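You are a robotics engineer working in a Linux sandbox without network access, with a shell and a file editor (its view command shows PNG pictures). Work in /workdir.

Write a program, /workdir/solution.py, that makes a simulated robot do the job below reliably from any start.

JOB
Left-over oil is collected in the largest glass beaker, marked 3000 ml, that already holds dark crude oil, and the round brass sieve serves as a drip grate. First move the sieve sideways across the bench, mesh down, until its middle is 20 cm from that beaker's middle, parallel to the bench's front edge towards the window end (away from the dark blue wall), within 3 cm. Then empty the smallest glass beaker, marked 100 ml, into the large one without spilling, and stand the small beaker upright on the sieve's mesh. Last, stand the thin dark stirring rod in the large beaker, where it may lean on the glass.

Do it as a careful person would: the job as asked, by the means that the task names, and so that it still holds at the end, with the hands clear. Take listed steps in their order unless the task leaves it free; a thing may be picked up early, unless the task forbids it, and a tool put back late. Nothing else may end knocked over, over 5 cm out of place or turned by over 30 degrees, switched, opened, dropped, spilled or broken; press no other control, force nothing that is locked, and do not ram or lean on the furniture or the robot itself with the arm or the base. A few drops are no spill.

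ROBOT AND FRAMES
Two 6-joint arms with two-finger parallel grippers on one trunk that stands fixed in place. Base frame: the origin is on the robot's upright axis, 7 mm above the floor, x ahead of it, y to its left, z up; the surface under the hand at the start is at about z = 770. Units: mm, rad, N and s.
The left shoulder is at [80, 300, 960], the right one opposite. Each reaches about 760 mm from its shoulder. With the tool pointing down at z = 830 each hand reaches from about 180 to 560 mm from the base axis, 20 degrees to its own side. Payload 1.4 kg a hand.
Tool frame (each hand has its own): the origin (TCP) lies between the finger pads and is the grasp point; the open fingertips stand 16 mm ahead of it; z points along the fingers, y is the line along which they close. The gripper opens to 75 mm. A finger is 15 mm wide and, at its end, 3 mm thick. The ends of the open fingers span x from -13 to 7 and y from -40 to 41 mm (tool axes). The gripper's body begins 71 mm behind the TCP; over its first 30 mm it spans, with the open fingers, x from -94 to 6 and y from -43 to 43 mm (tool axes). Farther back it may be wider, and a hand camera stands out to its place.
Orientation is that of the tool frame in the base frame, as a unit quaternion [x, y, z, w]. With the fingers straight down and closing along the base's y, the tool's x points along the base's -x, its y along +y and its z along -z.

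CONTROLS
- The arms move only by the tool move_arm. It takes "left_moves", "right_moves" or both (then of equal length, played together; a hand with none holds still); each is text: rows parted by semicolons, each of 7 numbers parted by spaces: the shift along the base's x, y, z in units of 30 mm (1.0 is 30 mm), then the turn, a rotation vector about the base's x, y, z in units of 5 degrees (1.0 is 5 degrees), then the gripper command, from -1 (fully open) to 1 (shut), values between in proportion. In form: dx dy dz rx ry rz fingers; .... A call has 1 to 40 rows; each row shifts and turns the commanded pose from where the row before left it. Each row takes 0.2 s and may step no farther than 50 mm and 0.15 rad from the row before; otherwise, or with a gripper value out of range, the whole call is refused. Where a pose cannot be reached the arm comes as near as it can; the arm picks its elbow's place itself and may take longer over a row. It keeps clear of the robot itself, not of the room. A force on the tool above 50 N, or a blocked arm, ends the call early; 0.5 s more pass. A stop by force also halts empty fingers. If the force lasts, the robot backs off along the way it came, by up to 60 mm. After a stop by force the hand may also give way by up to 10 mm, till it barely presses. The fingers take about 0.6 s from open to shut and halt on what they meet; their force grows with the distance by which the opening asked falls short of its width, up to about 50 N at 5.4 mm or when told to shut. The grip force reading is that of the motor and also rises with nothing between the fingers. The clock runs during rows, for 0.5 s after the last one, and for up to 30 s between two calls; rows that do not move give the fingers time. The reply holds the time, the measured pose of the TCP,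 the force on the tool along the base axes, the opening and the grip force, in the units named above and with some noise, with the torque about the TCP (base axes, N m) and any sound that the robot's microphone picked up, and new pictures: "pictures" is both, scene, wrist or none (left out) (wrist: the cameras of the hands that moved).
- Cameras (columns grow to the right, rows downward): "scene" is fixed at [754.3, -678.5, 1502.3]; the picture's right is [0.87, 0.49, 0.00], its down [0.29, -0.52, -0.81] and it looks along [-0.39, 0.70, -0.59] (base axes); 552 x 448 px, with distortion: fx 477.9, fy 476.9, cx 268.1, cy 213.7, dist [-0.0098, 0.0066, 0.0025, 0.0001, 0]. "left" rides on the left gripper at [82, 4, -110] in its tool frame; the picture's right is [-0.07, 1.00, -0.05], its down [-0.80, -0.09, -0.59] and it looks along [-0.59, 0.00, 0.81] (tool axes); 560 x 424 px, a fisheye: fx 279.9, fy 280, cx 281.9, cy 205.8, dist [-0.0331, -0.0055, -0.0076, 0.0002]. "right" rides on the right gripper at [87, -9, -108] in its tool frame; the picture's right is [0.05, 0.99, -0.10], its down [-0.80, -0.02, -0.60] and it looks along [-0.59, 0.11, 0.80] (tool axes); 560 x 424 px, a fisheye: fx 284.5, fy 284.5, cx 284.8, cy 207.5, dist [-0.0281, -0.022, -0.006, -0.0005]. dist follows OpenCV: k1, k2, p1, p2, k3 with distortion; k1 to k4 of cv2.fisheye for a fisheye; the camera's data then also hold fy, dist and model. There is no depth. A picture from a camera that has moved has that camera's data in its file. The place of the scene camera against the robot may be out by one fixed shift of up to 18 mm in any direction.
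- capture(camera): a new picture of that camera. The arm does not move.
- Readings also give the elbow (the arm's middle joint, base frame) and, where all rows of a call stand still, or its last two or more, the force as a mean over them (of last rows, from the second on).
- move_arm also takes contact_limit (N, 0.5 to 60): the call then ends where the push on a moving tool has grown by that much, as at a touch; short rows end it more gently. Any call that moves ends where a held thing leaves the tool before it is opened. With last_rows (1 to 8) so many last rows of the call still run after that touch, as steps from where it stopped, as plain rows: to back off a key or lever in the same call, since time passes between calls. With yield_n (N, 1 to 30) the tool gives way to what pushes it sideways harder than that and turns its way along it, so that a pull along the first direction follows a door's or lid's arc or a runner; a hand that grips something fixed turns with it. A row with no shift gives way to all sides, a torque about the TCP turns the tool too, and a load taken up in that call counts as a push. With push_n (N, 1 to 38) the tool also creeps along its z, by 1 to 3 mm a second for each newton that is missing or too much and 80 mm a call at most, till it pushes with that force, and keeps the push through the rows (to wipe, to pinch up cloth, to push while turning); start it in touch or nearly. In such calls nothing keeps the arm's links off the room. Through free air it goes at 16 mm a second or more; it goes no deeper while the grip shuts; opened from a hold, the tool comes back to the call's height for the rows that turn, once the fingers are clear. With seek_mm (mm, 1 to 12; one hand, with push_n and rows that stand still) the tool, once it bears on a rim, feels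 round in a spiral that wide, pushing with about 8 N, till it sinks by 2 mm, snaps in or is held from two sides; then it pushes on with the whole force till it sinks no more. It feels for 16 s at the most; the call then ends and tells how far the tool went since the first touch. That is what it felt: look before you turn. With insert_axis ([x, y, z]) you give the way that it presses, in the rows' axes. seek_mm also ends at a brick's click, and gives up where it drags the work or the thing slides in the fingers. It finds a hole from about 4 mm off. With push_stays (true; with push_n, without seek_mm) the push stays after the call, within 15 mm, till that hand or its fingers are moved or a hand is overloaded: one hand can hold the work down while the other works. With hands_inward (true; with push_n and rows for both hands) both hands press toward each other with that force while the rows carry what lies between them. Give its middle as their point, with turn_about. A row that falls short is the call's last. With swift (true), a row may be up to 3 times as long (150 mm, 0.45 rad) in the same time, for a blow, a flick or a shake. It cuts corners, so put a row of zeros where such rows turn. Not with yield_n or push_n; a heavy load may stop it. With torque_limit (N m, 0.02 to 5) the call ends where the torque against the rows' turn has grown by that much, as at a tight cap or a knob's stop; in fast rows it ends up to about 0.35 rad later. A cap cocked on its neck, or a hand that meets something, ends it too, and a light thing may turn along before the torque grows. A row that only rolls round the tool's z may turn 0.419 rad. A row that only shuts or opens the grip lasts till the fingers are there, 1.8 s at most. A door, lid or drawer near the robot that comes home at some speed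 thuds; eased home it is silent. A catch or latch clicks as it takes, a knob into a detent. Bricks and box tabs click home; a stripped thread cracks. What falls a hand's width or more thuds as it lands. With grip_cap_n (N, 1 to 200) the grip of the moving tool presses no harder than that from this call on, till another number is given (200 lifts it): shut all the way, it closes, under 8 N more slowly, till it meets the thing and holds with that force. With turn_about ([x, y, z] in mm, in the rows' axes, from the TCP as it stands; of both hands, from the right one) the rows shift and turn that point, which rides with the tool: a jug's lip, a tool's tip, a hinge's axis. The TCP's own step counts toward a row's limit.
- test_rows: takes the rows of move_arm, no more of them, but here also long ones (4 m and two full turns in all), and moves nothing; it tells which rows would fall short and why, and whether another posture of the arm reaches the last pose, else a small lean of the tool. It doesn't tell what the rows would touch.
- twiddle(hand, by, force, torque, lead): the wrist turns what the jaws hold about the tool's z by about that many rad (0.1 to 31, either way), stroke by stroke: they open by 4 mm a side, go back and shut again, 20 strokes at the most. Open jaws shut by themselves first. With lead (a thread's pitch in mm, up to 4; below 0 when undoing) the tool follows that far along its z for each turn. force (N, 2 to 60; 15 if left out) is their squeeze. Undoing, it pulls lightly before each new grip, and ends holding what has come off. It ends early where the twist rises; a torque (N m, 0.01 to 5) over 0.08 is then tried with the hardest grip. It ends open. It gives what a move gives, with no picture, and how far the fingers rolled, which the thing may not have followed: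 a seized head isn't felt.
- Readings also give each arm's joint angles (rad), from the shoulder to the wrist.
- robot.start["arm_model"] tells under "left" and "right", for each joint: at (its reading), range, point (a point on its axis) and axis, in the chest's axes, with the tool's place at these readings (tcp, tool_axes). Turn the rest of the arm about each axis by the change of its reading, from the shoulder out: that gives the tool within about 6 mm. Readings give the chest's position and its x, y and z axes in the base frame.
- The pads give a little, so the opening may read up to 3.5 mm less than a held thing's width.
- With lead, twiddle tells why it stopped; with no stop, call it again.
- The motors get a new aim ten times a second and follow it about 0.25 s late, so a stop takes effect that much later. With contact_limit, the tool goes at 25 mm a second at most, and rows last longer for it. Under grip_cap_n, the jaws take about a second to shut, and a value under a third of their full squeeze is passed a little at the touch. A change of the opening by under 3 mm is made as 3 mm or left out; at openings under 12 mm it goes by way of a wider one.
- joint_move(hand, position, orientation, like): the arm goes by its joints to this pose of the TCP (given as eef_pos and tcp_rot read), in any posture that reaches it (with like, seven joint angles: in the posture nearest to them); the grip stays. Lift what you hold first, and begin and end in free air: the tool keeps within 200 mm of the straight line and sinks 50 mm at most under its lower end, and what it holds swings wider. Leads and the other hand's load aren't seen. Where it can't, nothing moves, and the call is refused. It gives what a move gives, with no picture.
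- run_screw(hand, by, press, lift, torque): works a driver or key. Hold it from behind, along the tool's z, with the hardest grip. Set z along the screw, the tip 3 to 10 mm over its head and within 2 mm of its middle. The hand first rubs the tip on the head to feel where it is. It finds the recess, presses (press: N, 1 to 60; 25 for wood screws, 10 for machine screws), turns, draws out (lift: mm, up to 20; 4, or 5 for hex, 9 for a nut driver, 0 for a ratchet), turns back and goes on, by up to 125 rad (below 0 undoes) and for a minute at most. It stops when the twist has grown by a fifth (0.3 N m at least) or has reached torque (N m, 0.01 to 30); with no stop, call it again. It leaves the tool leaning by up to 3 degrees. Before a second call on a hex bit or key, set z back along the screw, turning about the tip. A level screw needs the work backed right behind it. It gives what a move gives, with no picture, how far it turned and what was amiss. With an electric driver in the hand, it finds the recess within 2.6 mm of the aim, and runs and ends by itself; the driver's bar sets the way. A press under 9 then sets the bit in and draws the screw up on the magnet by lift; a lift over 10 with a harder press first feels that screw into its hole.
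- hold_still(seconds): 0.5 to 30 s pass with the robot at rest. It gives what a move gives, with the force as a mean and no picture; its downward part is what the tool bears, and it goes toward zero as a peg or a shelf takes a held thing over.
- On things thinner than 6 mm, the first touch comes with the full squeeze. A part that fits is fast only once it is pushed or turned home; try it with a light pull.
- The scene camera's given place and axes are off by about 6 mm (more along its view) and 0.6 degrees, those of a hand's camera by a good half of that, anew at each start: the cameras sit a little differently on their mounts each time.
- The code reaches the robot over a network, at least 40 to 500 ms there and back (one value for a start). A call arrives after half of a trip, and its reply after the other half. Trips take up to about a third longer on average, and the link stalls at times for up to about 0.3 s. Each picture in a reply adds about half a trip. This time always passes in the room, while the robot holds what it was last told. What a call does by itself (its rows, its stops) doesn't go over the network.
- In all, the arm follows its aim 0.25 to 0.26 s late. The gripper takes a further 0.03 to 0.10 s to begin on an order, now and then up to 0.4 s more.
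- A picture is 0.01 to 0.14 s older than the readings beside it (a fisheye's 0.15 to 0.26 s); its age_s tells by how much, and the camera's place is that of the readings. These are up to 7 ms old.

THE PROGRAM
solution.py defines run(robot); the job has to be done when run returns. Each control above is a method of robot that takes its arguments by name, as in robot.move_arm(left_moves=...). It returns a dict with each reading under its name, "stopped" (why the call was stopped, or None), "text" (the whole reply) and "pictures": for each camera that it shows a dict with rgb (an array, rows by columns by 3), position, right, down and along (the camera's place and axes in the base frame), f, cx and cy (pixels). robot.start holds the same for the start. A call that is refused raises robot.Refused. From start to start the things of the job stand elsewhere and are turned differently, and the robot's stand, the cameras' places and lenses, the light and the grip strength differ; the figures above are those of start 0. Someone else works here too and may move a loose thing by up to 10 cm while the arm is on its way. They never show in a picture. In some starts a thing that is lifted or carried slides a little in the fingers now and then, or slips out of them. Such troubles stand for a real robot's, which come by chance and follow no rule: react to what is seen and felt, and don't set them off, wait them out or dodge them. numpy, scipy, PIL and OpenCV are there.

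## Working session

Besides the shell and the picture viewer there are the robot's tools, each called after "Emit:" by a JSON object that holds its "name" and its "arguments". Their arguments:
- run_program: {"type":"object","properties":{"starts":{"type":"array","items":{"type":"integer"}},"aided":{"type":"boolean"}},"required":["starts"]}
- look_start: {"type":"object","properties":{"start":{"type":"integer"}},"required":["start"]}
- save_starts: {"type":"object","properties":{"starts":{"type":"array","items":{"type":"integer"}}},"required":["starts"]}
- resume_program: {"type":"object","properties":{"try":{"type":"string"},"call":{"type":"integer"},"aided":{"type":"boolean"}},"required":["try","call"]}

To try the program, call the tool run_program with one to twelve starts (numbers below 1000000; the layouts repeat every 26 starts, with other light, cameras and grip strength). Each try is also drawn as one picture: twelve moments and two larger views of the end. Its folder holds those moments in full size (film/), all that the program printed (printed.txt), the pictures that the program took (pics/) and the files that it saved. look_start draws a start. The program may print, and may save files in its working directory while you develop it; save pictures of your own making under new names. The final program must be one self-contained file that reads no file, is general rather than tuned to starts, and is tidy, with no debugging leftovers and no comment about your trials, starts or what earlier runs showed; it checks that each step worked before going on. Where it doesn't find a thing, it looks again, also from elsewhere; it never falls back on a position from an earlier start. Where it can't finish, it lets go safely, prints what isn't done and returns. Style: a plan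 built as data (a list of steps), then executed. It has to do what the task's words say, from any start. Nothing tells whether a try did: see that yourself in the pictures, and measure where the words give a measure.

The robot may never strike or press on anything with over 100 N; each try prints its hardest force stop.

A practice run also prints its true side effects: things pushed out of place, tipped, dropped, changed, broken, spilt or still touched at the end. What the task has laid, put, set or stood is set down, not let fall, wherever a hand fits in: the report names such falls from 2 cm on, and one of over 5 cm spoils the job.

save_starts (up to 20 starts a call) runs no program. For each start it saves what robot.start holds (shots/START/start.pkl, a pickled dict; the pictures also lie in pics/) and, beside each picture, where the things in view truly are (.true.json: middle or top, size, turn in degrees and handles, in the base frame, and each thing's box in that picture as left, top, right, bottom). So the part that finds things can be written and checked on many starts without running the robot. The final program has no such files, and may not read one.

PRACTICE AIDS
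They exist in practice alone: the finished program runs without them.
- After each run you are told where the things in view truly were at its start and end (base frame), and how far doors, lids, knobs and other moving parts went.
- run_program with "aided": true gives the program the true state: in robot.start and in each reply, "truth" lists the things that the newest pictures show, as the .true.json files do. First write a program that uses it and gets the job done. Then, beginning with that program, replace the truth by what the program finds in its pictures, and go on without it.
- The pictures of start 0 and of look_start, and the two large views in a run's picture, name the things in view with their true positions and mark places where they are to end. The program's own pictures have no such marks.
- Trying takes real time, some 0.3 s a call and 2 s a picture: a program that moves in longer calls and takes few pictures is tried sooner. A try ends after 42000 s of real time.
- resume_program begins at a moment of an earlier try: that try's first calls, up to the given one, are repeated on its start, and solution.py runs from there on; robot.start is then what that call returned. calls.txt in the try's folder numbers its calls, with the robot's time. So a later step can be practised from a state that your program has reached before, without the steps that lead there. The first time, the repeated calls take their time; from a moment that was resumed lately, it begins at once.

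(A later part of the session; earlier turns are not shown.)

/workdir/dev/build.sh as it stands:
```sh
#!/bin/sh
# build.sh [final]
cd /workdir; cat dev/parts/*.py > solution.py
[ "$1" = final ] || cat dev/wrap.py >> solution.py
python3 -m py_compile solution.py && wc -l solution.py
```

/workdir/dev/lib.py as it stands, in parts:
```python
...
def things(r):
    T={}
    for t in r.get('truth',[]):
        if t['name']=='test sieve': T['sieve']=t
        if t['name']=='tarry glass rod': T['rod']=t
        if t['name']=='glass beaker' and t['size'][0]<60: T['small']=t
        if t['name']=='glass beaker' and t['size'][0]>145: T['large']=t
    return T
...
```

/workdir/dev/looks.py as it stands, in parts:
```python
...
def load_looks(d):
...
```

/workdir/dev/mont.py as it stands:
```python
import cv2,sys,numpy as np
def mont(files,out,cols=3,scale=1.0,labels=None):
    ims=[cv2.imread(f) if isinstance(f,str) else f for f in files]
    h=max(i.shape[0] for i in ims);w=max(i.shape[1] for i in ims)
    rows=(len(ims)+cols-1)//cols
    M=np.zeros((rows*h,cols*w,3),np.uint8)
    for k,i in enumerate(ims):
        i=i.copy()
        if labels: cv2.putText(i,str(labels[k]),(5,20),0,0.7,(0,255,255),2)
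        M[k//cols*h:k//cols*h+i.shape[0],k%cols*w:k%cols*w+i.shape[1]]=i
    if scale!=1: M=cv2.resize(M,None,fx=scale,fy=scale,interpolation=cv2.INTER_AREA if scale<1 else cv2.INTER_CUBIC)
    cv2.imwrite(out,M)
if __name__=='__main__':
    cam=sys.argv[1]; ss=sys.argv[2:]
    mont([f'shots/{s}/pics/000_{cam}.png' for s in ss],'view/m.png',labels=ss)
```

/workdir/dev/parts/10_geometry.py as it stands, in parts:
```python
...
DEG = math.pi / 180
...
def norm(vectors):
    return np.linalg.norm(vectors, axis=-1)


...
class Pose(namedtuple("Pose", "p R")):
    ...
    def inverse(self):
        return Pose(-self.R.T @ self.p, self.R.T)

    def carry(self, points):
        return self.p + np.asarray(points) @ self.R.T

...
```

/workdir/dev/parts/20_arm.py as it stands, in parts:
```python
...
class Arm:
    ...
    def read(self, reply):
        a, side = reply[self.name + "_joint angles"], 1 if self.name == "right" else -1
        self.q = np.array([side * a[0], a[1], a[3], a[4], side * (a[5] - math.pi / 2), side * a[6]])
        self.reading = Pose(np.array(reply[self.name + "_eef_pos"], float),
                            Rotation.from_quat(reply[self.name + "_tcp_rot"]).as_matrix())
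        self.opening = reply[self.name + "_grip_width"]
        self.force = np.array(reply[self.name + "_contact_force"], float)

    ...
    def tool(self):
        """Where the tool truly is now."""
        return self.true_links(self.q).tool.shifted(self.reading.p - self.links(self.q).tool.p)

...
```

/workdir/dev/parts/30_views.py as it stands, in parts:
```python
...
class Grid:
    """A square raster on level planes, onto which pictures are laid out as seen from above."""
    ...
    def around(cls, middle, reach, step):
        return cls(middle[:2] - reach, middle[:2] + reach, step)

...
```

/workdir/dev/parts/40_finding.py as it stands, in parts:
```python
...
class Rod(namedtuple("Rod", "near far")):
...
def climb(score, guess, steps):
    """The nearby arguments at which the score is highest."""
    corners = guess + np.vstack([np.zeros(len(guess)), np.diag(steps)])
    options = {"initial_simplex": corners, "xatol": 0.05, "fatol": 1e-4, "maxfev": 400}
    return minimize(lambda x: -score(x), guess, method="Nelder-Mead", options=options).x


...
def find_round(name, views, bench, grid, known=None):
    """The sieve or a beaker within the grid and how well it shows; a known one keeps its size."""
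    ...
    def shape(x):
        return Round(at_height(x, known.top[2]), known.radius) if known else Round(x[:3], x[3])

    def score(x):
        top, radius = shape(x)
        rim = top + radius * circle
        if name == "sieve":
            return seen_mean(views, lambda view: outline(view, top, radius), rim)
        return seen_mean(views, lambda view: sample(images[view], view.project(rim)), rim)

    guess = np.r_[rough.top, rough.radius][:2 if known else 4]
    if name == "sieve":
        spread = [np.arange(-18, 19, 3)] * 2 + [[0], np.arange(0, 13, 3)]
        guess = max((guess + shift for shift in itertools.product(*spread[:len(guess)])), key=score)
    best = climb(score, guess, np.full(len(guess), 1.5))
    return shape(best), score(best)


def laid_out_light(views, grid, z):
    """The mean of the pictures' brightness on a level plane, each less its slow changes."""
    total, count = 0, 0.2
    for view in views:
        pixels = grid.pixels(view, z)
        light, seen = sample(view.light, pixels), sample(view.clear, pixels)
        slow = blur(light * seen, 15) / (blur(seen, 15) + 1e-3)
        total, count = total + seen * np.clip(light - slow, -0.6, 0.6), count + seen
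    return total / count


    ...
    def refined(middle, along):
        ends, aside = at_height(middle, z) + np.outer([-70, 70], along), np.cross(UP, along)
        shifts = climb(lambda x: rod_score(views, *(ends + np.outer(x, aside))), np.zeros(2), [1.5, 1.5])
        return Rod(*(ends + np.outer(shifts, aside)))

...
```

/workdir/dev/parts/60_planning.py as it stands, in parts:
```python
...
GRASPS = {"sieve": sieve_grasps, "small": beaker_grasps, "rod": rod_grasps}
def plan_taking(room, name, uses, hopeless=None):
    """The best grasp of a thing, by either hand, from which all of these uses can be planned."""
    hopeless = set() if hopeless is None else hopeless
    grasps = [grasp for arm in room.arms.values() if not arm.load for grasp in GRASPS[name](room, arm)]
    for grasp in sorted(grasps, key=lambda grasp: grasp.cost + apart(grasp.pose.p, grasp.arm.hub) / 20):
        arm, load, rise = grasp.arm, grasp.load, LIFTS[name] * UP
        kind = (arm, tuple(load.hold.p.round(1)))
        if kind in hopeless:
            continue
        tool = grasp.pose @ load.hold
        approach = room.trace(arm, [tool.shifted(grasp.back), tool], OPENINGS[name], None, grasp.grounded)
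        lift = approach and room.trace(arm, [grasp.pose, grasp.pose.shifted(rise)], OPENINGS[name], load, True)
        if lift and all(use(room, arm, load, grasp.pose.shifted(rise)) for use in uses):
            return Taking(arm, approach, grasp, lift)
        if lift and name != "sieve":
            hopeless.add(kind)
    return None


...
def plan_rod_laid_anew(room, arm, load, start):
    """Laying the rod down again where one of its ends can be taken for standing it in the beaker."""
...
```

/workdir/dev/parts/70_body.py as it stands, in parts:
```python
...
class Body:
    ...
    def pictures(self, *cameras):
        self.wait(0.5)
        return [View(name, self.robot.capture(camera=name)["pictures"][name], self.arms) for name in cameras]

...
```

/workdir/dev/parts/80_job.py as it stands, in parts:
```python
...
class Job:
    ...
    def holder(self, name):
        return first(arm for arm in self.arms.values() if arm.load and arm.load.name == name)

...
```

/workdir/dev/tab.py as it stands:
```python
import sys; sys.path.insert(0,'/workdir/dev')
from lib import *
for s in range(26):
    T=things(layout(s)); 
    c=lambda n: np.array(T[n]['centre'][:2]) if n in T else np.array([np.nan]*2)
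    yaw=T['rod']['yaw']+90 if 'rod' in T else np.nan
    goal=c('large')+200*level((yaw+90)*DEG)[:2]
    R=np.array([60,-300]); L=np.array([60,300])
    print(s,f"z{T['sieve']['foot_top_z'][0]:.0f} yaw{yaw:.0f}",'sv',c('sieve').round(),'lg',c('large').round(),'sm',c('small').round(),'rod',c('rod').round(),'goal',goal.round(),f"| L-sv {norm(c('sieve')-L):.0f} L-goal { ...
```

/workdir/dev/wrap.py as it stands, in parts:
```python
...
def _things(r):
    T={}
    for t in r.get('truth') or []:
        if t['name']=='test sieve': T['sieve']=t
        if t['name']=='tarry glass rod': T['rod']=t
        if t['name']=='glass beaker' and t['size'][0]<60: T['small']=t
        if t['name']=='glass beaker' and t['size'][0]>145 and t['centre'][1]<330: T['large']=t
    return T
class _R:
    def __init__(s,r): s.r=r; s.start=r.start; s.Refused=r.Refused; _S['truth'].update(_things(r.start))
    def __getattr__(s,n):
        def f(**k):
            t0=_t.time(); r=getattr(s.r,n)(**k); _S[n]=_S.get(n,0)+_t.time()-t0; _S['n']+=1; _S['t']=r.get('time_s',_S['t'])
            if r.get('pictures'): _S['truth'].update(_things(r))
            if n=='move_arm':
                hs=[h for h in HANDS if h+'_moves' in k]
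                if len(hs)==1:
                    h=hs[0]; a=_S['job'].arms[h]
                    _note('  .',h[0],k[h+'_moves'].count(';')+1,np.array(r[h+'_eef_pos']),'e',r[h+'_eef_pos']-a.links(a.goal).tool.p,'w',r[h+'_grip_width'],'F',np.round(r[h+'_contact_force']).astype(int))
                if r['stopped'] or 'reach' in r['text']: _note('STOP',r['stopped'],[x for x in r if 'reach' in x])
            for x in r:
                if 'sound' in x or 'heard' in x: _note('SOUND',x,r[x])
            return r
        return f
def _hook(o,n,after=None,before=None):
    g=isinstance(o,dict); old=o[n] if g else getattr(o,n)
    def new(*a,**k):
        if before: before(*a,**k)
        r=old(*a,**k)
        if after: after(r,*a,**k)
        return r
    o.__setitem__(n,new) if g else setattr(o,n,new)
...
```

```bash
cd /workdir && grep -v "^\S* \. \|play" runs/010_start24/trace.txt | cut -c1-220; echo; grep -h "INHAND" runs/010_*/trace.txt | sed 's/.*INHAND/INHAND/' | tr '\n' ';'; ls runs/010_start24 runs/010_start24/film; grep -h "SOUND\|STOP\|RECOVER" runs/010_*/trace.txt
```

```text
23/34 calib True 787.2 [786.0, 830.0]
23/34 ROOM sieve 0.70 [ 0 -2] large 0.69 [-1 -1] small 0.79 [-0 -1] rod 0.62 [ 1 -2] edge -4.5 over 22 L 197
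28/72 LOOK sieve False sieve 0.56 [-1 -1] large 0.57 [-1 -1] small 0.80 [-0 -1] rod 0.55 [-1 -2]
34/87 TOOK sieve left pitch 35 hold [ 0. 68.9 29. ] w 7.0
38/88 LOOK large False large 0.63 [-1 -1] small 0.53 [-1 -0] rod 0.55 [ 0 -2] INHAND sieve [-6. 4. -2.] tilt 2 vs 2
44/107 touch [739.6 62. 4.7]
51/122 LOOK sieve True sieve 0.63 [-0 -3] large 0.60 [-1 -1] small 0.69 [-1 -0] rod 0.63 [ 1 -2]
56/134 LOOK small False sieve 0.54 [-0 -3] large 0.64 [-1 -1] small 0.48 [-1 1] rod 0.60 [ 2 -2]
61/150 TOOK small right pitch 31 hold [-5.1 0. 49.2] w 48.6
66/158 LOOK large False sieve 0.48 [ 0 -3] large 0.49 [-1 0] rod 0.55 [-0 -1] INHAND small [ 2. -1. -2.] tilt 1 vs 0
78/206 LOOK None False sieve 0.47 [ 0 -3] large 0.49 [-2 0] rod 0.38 [ 2 -1] INHAND small [ 3. -2. -4.] tilt 1 vs 0
83/217 touch [549. 7.6 3.5]
90/230 LOOK small False sieve 0.63 [-0 -3] large 0.61 [-2 -0] small 0.58 [-0 -1] rod 0.63 [ 1 -2]
95/241 LOOK small False sieve 0.56 [ 1 -2] large 0.43 [-1 -1] small 0.51 [0 0] rod 0.73 [ 1 -1]
101/256 TOOK small left pitch 35 hold [-4.1 0. 45. ] w 48.1
106/263 LOOK sieve False sieve 0.10 [-42 -32] large 0.50 [-1 -1] rod 0.69 [ 1 -2] INHAND small [-5. -2. -3.] tilt 1 vs 0
115/279 touch [734.1 54.8 7.2]
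122/294 LOOK small False sieve 0.54 [ 0 -3] large 0.62 [-1 -0] small 0.77 [-1 -1] rod 0.59 [ 1 -2]
127/306 LOOK rod False sieve 0.57 [ 0 -1] large 0.64 [-1 0] small 0.75 [-1 -0] rod 0.52 [ 2 -2]
135/321 touch [ 532.3 -215. 16.2]
137/326 TOOK rod right pitch -10 hold [-12.8 0. 96.2] w 5.9
137/326 RECOVER
141/330 LOOK rod False sieve 0.54 [ 0 -1] large 0.64 [-1 0] small 0.71 [-1 -0] INHAND rod [-3. -1. -1.] tilt 89 vs 91
141/330 RECOVER
145/337 LOOK rod False sieve 0.54 [ 0 -1] large 0.64 [-1 1] small 0.71 [-0 -0] INHAND rod [-3. -1. -1.] tilt 89 vs 91
145/337 RECOVER
149/345 LOOK rod False sieve 0.55 [ 0 -1] large 0.64 [-1 1] small 0.71 [-0 -0] INHAND rod [-3. -1. -1.] tilt 89 vs 91
149/345 RECOVER
153/353 LOOK rod False sieve 0.54 [ 0 -1] large 0.64 [-1 1] small 0.71 [-1 -0] INHAND rod [-3. -1. -1.] tilt 89 vs 91
153/353 END real 989 cpu 76 {'move_arm': 669, 'capture': 98, 'hold_still': 135}

INHAND sieve [-2. 1. -5.] tilt 2 vs 1;INHAND small [ 1. -2. -3.] tilt 1 vs 1;INHAND small [ 0. -1. -3.] tilt 1 vs 1;INHAND rod [ 2. -2. -1.] tilt 90 vs 90;INHAND rod [ 1. -1. 2.] tilt 171 vs 10;INHAND sieve [ 3. -0. -3.] tilt 2 vs 2;INHAND small [ 2. -1. -2.] tilt 1 vs 1;INHAND small [ 0. 2. -6.] tilt 1 vs 0;INHAND rod [-3. -2. 2.] tilt 26 vs 25;INHAND sieve [ 4. 1. -7.] tilt 3 vs 1;INHAND small [ 0. -2. -2.] tilt 2 vs 2;INHAND small [ 8. -4. -7.] tilt 1 vs 1;INHAND rod [-6. -3. 0.] tilt 26 vs 25;INHAND sieve [-6. 4. -2.] tilt 2 vs 2;INHAND small [ 2. -1. -2.] tilt 1 vs 0;INHAND small [ 3. -2. -4.] tilt 1 vs 0;INHAND small [-5. -2. -3.] tilt 1 vs 0;INHAND rod [-3. -1. -1.] tilt 89 vs 91;INHAND rod [-3. -1. -1.] tilt 89 vs 91;INHAND rod [-3. -1. -1.] tilt 89 vs 91;INHAND rod [-3. -1. -1.] tilt 89 vs 91;INHAND sieve [-2. 3. -7.] tilt 3 vs 1;INHAND small [ 2. -1. -2.] tilt 1 vs 1;INHAND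 small [ 2. -0. -1.] tilt 1 vs 0;INHAND small [-1. -1. -0.] tilt 0 vs 0;INHAND rod [-1. -3. 2.] tilt 25 vs 26;INHAND sieve [-3. 3. -6.] tilt 3 vs 1;INHAND small [ 3. -1. -3.] tilt 1 vs 1;INHAND small [ 2. -0. -6.] tilt 1 vs 0;INHAND rod [-6. -2. -3.] tilt 25 vs 25;runs/010_start24:
calls.txt
film
film.png
looks.pkl
pics
printed.txt
solution.py
trace.txt

runs/010_start24/film:
00_0s.png
01_24s.png
02_72s.png
03_88s.png
04_120s.png
05_144s.png
06_182s.png
07_218s.png
08_256s.png
09_294s.png
10_330s.png
11_354s.png
137/326 RECOVER
141/330 RECOVER
145/337 RECOVER
149/345 RECOVER
```

```bash
cd /workdir && cat dev/looks.py; python3 dev/tab.py 2>/dev/null | head -40 || true
```

```text
import sys; sys.path.insert(0,'/workdir/dev')
from lib import *
from mont import mont
def load_looks(d):
    out=[]
    st=pickle.load(open('/workdir/shots/0/start.pkl','rb'))
    for L in pickle.load(open(glob.glob(f'/workdir/runs/{d}')[-1]+'/looks.pkl','rb')):
        arms={h:Arm(h,st) for h in HANDS}
        for h,a in arms.items():
            a.__dict__.update(L['arms'][h]); a.goal=a.q; a.reading=a.links(a.q).tool
            if a.load: a.load=Load(a.load[0],Pose(*a.load[1]),a.load[2])
        V=[]
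        for w in L['views']:
            p=Pose(*w['pose']); v=View(w['name'],dict(rgb=w['rgb'],f=w['focal'][0],fy=w['focal'][1],cx=w['middle'][0],cy=w['middle'][1],dist=w['dist'],model='fisheye' if w['fisheye'] else '',position=p.p,right=p.R[:,0],down=p.R[:,1],along=p.R[:,2]),arms)
            v.mask_robot(); V.append(v)
        th={k:(Rod if k=='rod' else Round)(*v) for k,v in L['things'].items()}
        out.append(dict(n=L['n'],views=V,arms=arms,truth=L['truth'],room=Room(arms,L['bench'],Edge(*L['edge']),th)))
    return out
def show(v,pts=(),crop=None,size=420,gamma=0.7):
    im=(255*(v.rgb/255)**gamma).astype(np.uint8)[...,::-1].copy(); k=1; o=np.zeros(2)
    if crop is not None:
        c,r=crop; px=v.project(c[None])[0]; h=min(212,r*v.focal[0]/norm(c-v.pose.p)); k=size/2/h; o=px-h
        im=cv2.warpAffine(im,np.array([[k,0,-o[0]*k],[0,k,-o[1]*k]]),(size,size),flags=cv2.INTER_CUBIC)
    for P,col in pts:
        for p in (v.project(np.array(P))-o)*k:
            if abs(p).max()<3000: cv2.circle(im,tuple(p.round().astype(int).tolist()),1,col,-1)
    return im if v.arm is None else im[::-1,::-1].copy()
def outline(L):
    P=[(np.linspace(*t,8) if n=='rod' else t.top+t.radius*ring(16),(0,255,0)) for n,t in L['room'].things.items()]
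    for a in L['arms'].values():
        if a.load: s=a.load.shape; P.append(((a.tool@a.load.hold.inverse()).carry(s[::5] if a.load.name=='rod' else s[s[:,2]==s[-1,2]][::2]),(0,0,255)))
    return P
if __name__=='__main__':
    LL=load_looks(sys.argv[1]); print([L['n'] for L in LL]); ims=[];lab=[]
    for a in sys.argv[2:]:
        n,what,r=(a.split(':')+[None,150])[:3] if a.count(':')==0 else (a.split(':')+[150])[:3]
        L=next(L for L in LL if L['n']==int(n))
        c=None if what is None else (L['arms'][what].tool.p if what in HANDS else L['room'].things[what].middle,float(r))
        for v in L['views']: ims.append(show(v,outline(L),c,360)); lab.append(f'{n}{v.name[0]}')
    if ims: mont(ims,'/workdir/view/m.png',3,1,lab)
0 z770 yaw-6 sv [387. -76.] lg [ 537. -184.] sm [ 451. -320.] rod [ 344. -257.] goal [558.  15.] | L-sv 498 L-goal 574 R-goal 589 R-sm 392 R-lg 491 L-lg 680
1 z828 yaw6 sv [435.  -6.] lg [606. -72.] sm [ 555. -244.] rod [ 422. -191.] goal [585. 127.] | L-sv 484 L-goal 553 R-goal 677 R-sm 498 R-lg 592 L-lg 661
2 z824 yaw-7 sv [393. -71.] lg [ 544. -177.] sm [ 464. -330.] rod [ 339. -250.] goal [568.  22.] | L-sv 499 L-goal 580 R-goal 602 R-sm 405 R-lg 499 L-lg 680
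3 z790 yaw5 sv [433. -21.] lg [ 603. -100.] sm [ 565. -262.] rod [ 426. -209.] goal [586.  99.] | L-sv 492 L-goal 563 R-goal 660 R-sm 506 R-lg 579 L-lg 674
4 z825 yaw-2 sv [426. -79.] lg [ 593. -168.] sm [ 513. -326.] rod [ 394. -260.] goal [600.  32.] | L-sv 527 L-goal 603 R-goal 634 R-sm 454 R-lg 549 L-lg 709
5 z806 yaw5 sv [388. -19.] lg [558. -95.] sm [ 507. -267.] rod [ 374. -210.] goal [541. 104.] | L-sv 458 L-goal 519 R-goal 628 R-sm 448 R-lg 539 L-lg 636
6 z774 yaw-2 sv [446. -32.] lg [ 605. -130.] sm [ 524. -284.] rod [ 416. -217.] goal [612.  70.] | L-sv 509 L-goal 598 R-goal 664 R-sm 464 R-lg 571 L-lg 694
7 z786 yaw7 sv [533.  88.] lg [705.  15.] sm [ 677. -141.] rod [ 531. -100.] goal [681. 214.] | L-sv 518 L-goal 627 R-goal 806 R-sm 637 R-lg 718 L-lg 705
8 z780 yaw3 sv [456. -31.] lg [ 622. -114.] sm [ 588. -263.] rod [ 443. -217.] goal [612.  86.] | L-sv 516 L-goal 592 R-goal 673 R-sm 529 R-lg 592 L-lg 698
9 z801 yaw-3 sv [444.  19.] lg [601. -95.] sm [ 544. -253.] rod [ 407. -182.] goal [611. 105.] | L-sv 476 L-goal 585 R-goal 684 R-sm 486 R-lg 579 L-lg 670
10 z787 yaw38 sv [539. 130.] lg [724. 158.] sm [775.  -6.] rod [636. -31.] goal [601. 316.] | L-sv 508 L-goal 541 R-goal 819 R-sm 773 R-lg 807 L-lg 679
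11 z826 yaw-1 sv [415.   9.] lg [570. -88.] sm [ 518. -252.] rod [ 372. -182.] goal [573. 112.] | L-sv 459 L-goal 547 R-goal 658 R-sm 461 R-lg 552 L-lg 641
12 z773 yaw-5 sv [385. -73.] lg [ 538. -179.] sm [ 452. -324.] rod [ 345. -255.] goal [555.  20.] | L-sv 495 L-goal 569 R-goal 590 R-sm 393 R-lg 493 L-lg 677
13 z806 yaw0 sv [462.  25.] lg [614. -71.] sm [ 572. -226.] rod [ 423. -166.] goal [614. 129.] | L-sv 487 L-goal 580 R-goal 701 R-sm 517 R-lg 599 L-lg 667
14 z813 yaw-1 sv [461.  33.] lg [630. -79.] sm [ 586. -244.] rod [ 434. -174.] goal [633. 121.] | L-sv 482 L-goal 601 R-goal 711 R-sm 529 R-lg 611 L-lg 685
15 z782 yaw-4 sv [552.  -5.] lg [ 708. -108.] sm [ 624. -255.] rod [ 517. -189.] goal [722.  92.] | L-sv 579 L-goal 694 R-goal 769 R-sm 566 R-lg 676 L-lg 766
16 z787 yaw-5 sv [503. -22.] lg [ 655. -129.] sm [ 596. -283.] rod [ 462. -204.] goal [672.  70.] | L-sv 548 L-goal 654 R-goal 716 R-sm 536 R-lg 619 L-lg 734
17 z796 yaw-3 sv [379.   1.] lg [ 536. -110.] sm [ 454. -263.] rod [ 340. -195.] goal [546.  90.] | L-sv 437 L-goal 530 R-goal 623 R-sm 396 R-lg 513 L-lg 628
18 z804 yaw6 sv [392.  57.] lg [562. -25.] sm [ 534. -186.] rod [ 381. -138.] goal [541. 174.] | L-sv 411 L-goal 497 R-goal 675 R-sm 488 R-lg 572 L-lg 598
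19 z805 yaw0 sv [413.  14.] lg [575. -67.] sm [ 502. -232.] rod [ 385. -163.] goal [575. 133.] | L-sv 454 L-goal 541 R-goal 673 R-sm 447 R-lg 565 L-lg 632
20 z791 yaw0 sv [459. -23.] lg [ 627. -107.] sm [ 554. -260.] rod [ 437. -204.] goal [627.  93.] | L-sv 513 L-goal 604 R-goal 690 R-sm 496 R-lg 599 L-lg 698
21 z824 yaw2 sv [406.  -4.] lg [568. -90.] sm [ 501. -255.] rod [ 376. -194.] goal [561. 110.] | L-sv 461 L-goal 536 R-goal 647 R-sm 443 R-lg 550 L-lg 640
22 z768 yaw-1 sv [441.  -3.] lg [600. -98.] sm [ 540. -250.] rod [ 414. -187.] goal [603. 102.] | L-sv 487 L-goal 578 R-goal 676 R-sm 483 R-lg 577 L-lg 671
23 z775 yaw1 sv [388. -44.] lg [ 550. -134.] sm [ 507. -289.] rod [ 366. -229.] goal [547.  66.] | L-sv 475 L-goal 540 R-goal 609 R-sm 447 R-lg 517 L-lg 655
24 z786 yaw-5 sv [571. -31.] lg [ 724. -136.] sm [ 667. -289.] rod [ 532. -213.] goal [741.  63.] | L-sv 609 L-goal 721 R-goal 772 R-sm 607 R-lg 684 L-lg 794
25 z784 yaw-4 sv [551.  -7.] lg [ 704. -111.] sm [ 615. -256.] rod [ 514. -190.] goal [718.  89.] | L-sv 579 L-goal 691 R-goal 764 R-sm 557 R-lg 671 L-lg 764
```

View /workdir/runs/010_start13/film.png

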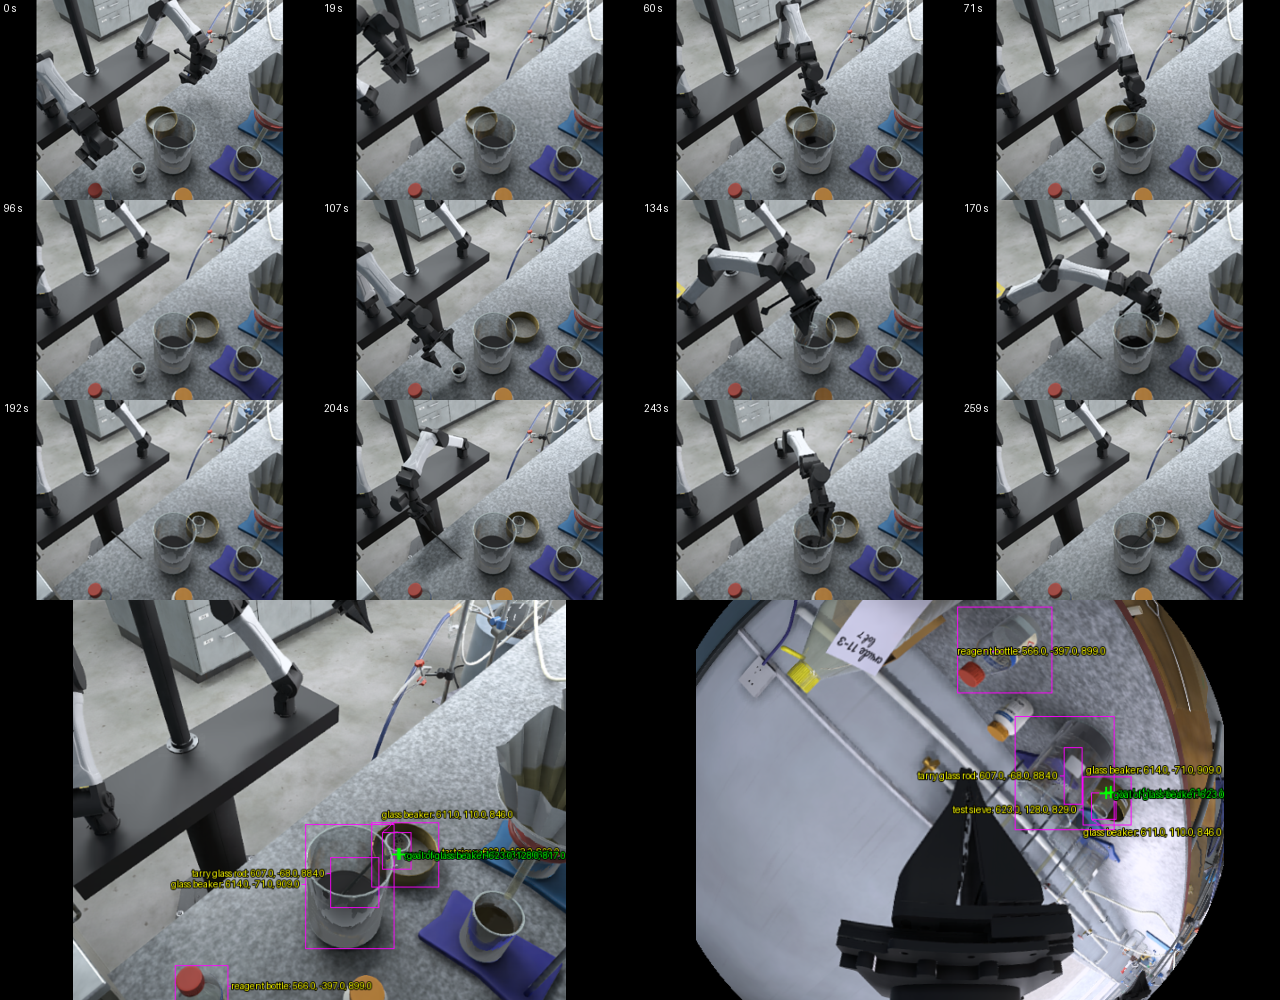

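```bash
cd /workdir/dev && export OMP_NUM_THREADS=1 OPENBLAS_NUM_THREADS=1 && cat > t1.py <<'E'
from looks import *
LL=load_looks('010_start24'); L=[l for l in LL if l['n']==141][0]; room=L['room']; arm=L['arms']['right']; load=arm.load
start=arm.tool@load.hold.inverse()
print(room.edge, room.things, arm.errors[:6]/DEG, L['arms']['left'].errors[:6]/DEG)
t=time.time(); print(bool(plan_rod_laid_anew(room,arm,load,start)),time.time()-t)
arm.load=None
t=time.time(); print(bool(plan_rod_laid_anew(room,arm,load,start)),time.time()-t)
E
python3 t1.py
```

```text
Edge(inward=array([ 1. , -0.1,  0. ]), offset=np.float64(471.33983532121204)) {'sieve': Round(top=array([725.7,  58.7, 831.1]), radius=np.float64(68.8720906797858)), 'large': Round(top=array([ 722.6, -135.9,  986. ]), radius=np.float64(75.81307373030674)), 'small': Round(top=array([727.2,  54.2, 860.8]), radius=np.float64(25.045471137186674)), 'rod': Rod(near=array([ 435.5, -206.7,  790.3]), far=array([ 631.9, -222.7,  790.3]))} [ 0.4  0.1 -0.6  2.1  0.8  0.8] [-0.  -0.1 -0.5  3.9  0.3 -1.2]
False 2.546809673309326
True 0.19265317916870117
```

```bash
cd /workdir/dev && export OMP_NUM_THREADS=1 OPENBLAS_NUM_THREADS=1 && python3 - <<'E'
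import re
p='parts/60_planning.py'; s=open(p).read()
s=s.replace("""    grasps = [grasp for arm in room.arms.values() if not arm.load for grasp in GRASPS[name](room, arm)]
""","""    free = [arm for arm in room.arms.values() if not arm.load or arm.load.name == name]
    grasps = [grasp for arm in free for grasp in GRASPS[name](room, arm)]
""")
open(p,'w').write(s)
p='wrap.py'; s=open(p).read()
s=s.replace("if r.get('pictures'): _S['truth'].update(_things(r))","_S['truth'].update(_things(r))")
s=s.replace("""np.round(r[h+'_contact_force']).astype(int))
""","""np.round(r[h+'_contact_force']).astype(int),_inhand(a,r))
""")
s=s.replace("class _R:","""def _inhand(a,r):
    t=a.load and _things(r).get(a.load.name)
    if not t: return ''
    b=copy.copy(a); b.read(r); return f"T {b.tool.inverse().carry(t['centre']).round()} {t['tilt']}"
class _R:""")
open(p,'w').write(s)
E
python3 looks.py 010_start24 106:sieve:160 66:small 122:sieve:160; python3 - <<'E'
import pickle
L=pickle.load(open('/workdir/runs/010_start24/looks.pkl','rb'))
print(L[-1]['truth']['small'],L[-1]['truth']['rod'])
E
```

```text
[28, 38, 51, 56, 66, 78, 90, 95, 106, 122, 127, 141, 145, 149, 153]
{'name': 'glass beaker', 'centre': [728.0, 55.0, 825.0], 'size': [51.0, 51.0, 70.0], 'yaw': -131.0, 'tilt': 0, 'foot_top_z': [790.0, 860.0]} {'name': 'tarry glass rod', 'centre': [528.0, -216.0, 815.0], 'size': [7.0, 6.0, 195.0], 'yaw': -95.0, 'tilt': 89, 'foot_top_z': [809.0, 820.0]}
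```

View /workdir/view/m.png

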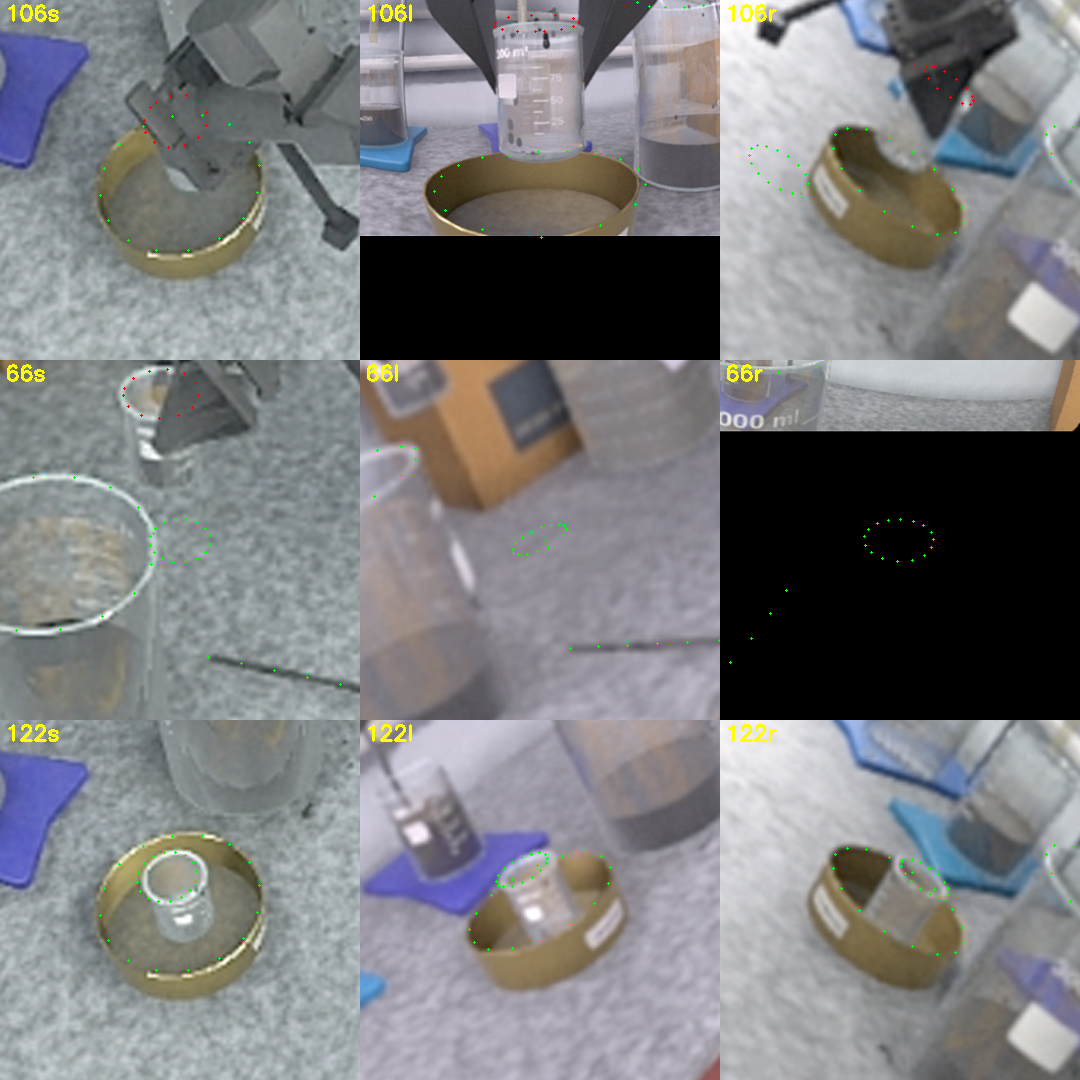

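```bash
cd /workdir/dev && export OMP_NUM_THREADS=1 OPENBLAS_NUM_THREADS=1 && python3 - <<'E'
p='parts/40_finding.py'; s=open(p).read()
old=s[s.index("    guess = np.r_[rough.top, rough.radius][:2 if known else 4]"):s.index("def laid_out_light")]
new='''    def refined(guess):
        if name == "sieve":
            spread = [np.arange(-18, 19, 3)] * 2 + [[0], np.arange(0, 13, 3)]
            guess = max((guess + shift for shift in itertools.product(*spread[:len(guess)])), key=score)
        return climb(score, guess, np.full(len(guess), 1.5))

    guesses = [rough.top[:2], known.top[:2]] if known else [np.r_[rough.top, rough.radius]]
    best = max(map(refined, guesses), key=score)
    return shape(best), score(best)


'''
s=s.replace(old,new); open(p,'w').write(s)
E
cat >> hooks.py <<'E'
_hook(Job,'take',lambda a,j,*w:j.body.pictures(a.name))
_hook(Job,'pour',lambda a,j,*w:j.body.pictures(j.holder('small').name))
E
cat > t2.py <<'E'
from looks import *
for d in sys.argv[1:]:
  for L in load_looks(d):
    room=L['room']
    if len(L['views'])<3: continue
    for n,old in room.things.items():
        if any(a.load and a.load.name==n for a in L['arms'].values()) or n=='rod': continue
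        new,sc=find_round(n,L['views'],room.bench,Grid.around(old.top,old.radius+160,2.0 if n=='small' else 3.0),old)
        e=(new.top-L['truth'][n]['centre'])[:2]
        if sc<0.4 or norm(e)>4: print(d,L['n'],n,round(sc,2),e)
E
echo 010_start0 010_start1 010_start13 010_start24 010_start7 010_start9 | xargs -n3 -P2 python3 t2.py; ./build.sh
```

```text
010_start0 122 sieve 0.37 [-2.1 -1.6]
010_start0 137 sieve 0.36 [-1.8 -1. ]
010_start13 75 sieve 0.37 [-1.1  0. ]
010_start13 92 sieve 0.36 [-0.5 -0. ]
010_start13 103 sieve 0.4 [ 0.  -0.2]
010_start24 106 sieve 0.4 [2.  0.5]
010_start7 103 sieve 0.36 [0.6 0.2]
010_start9 75 sieve 0.31 [ 2.  -1.2]
010_start9 92 sieve 0.36 [-0.   0.6]
1571 solution.py
```

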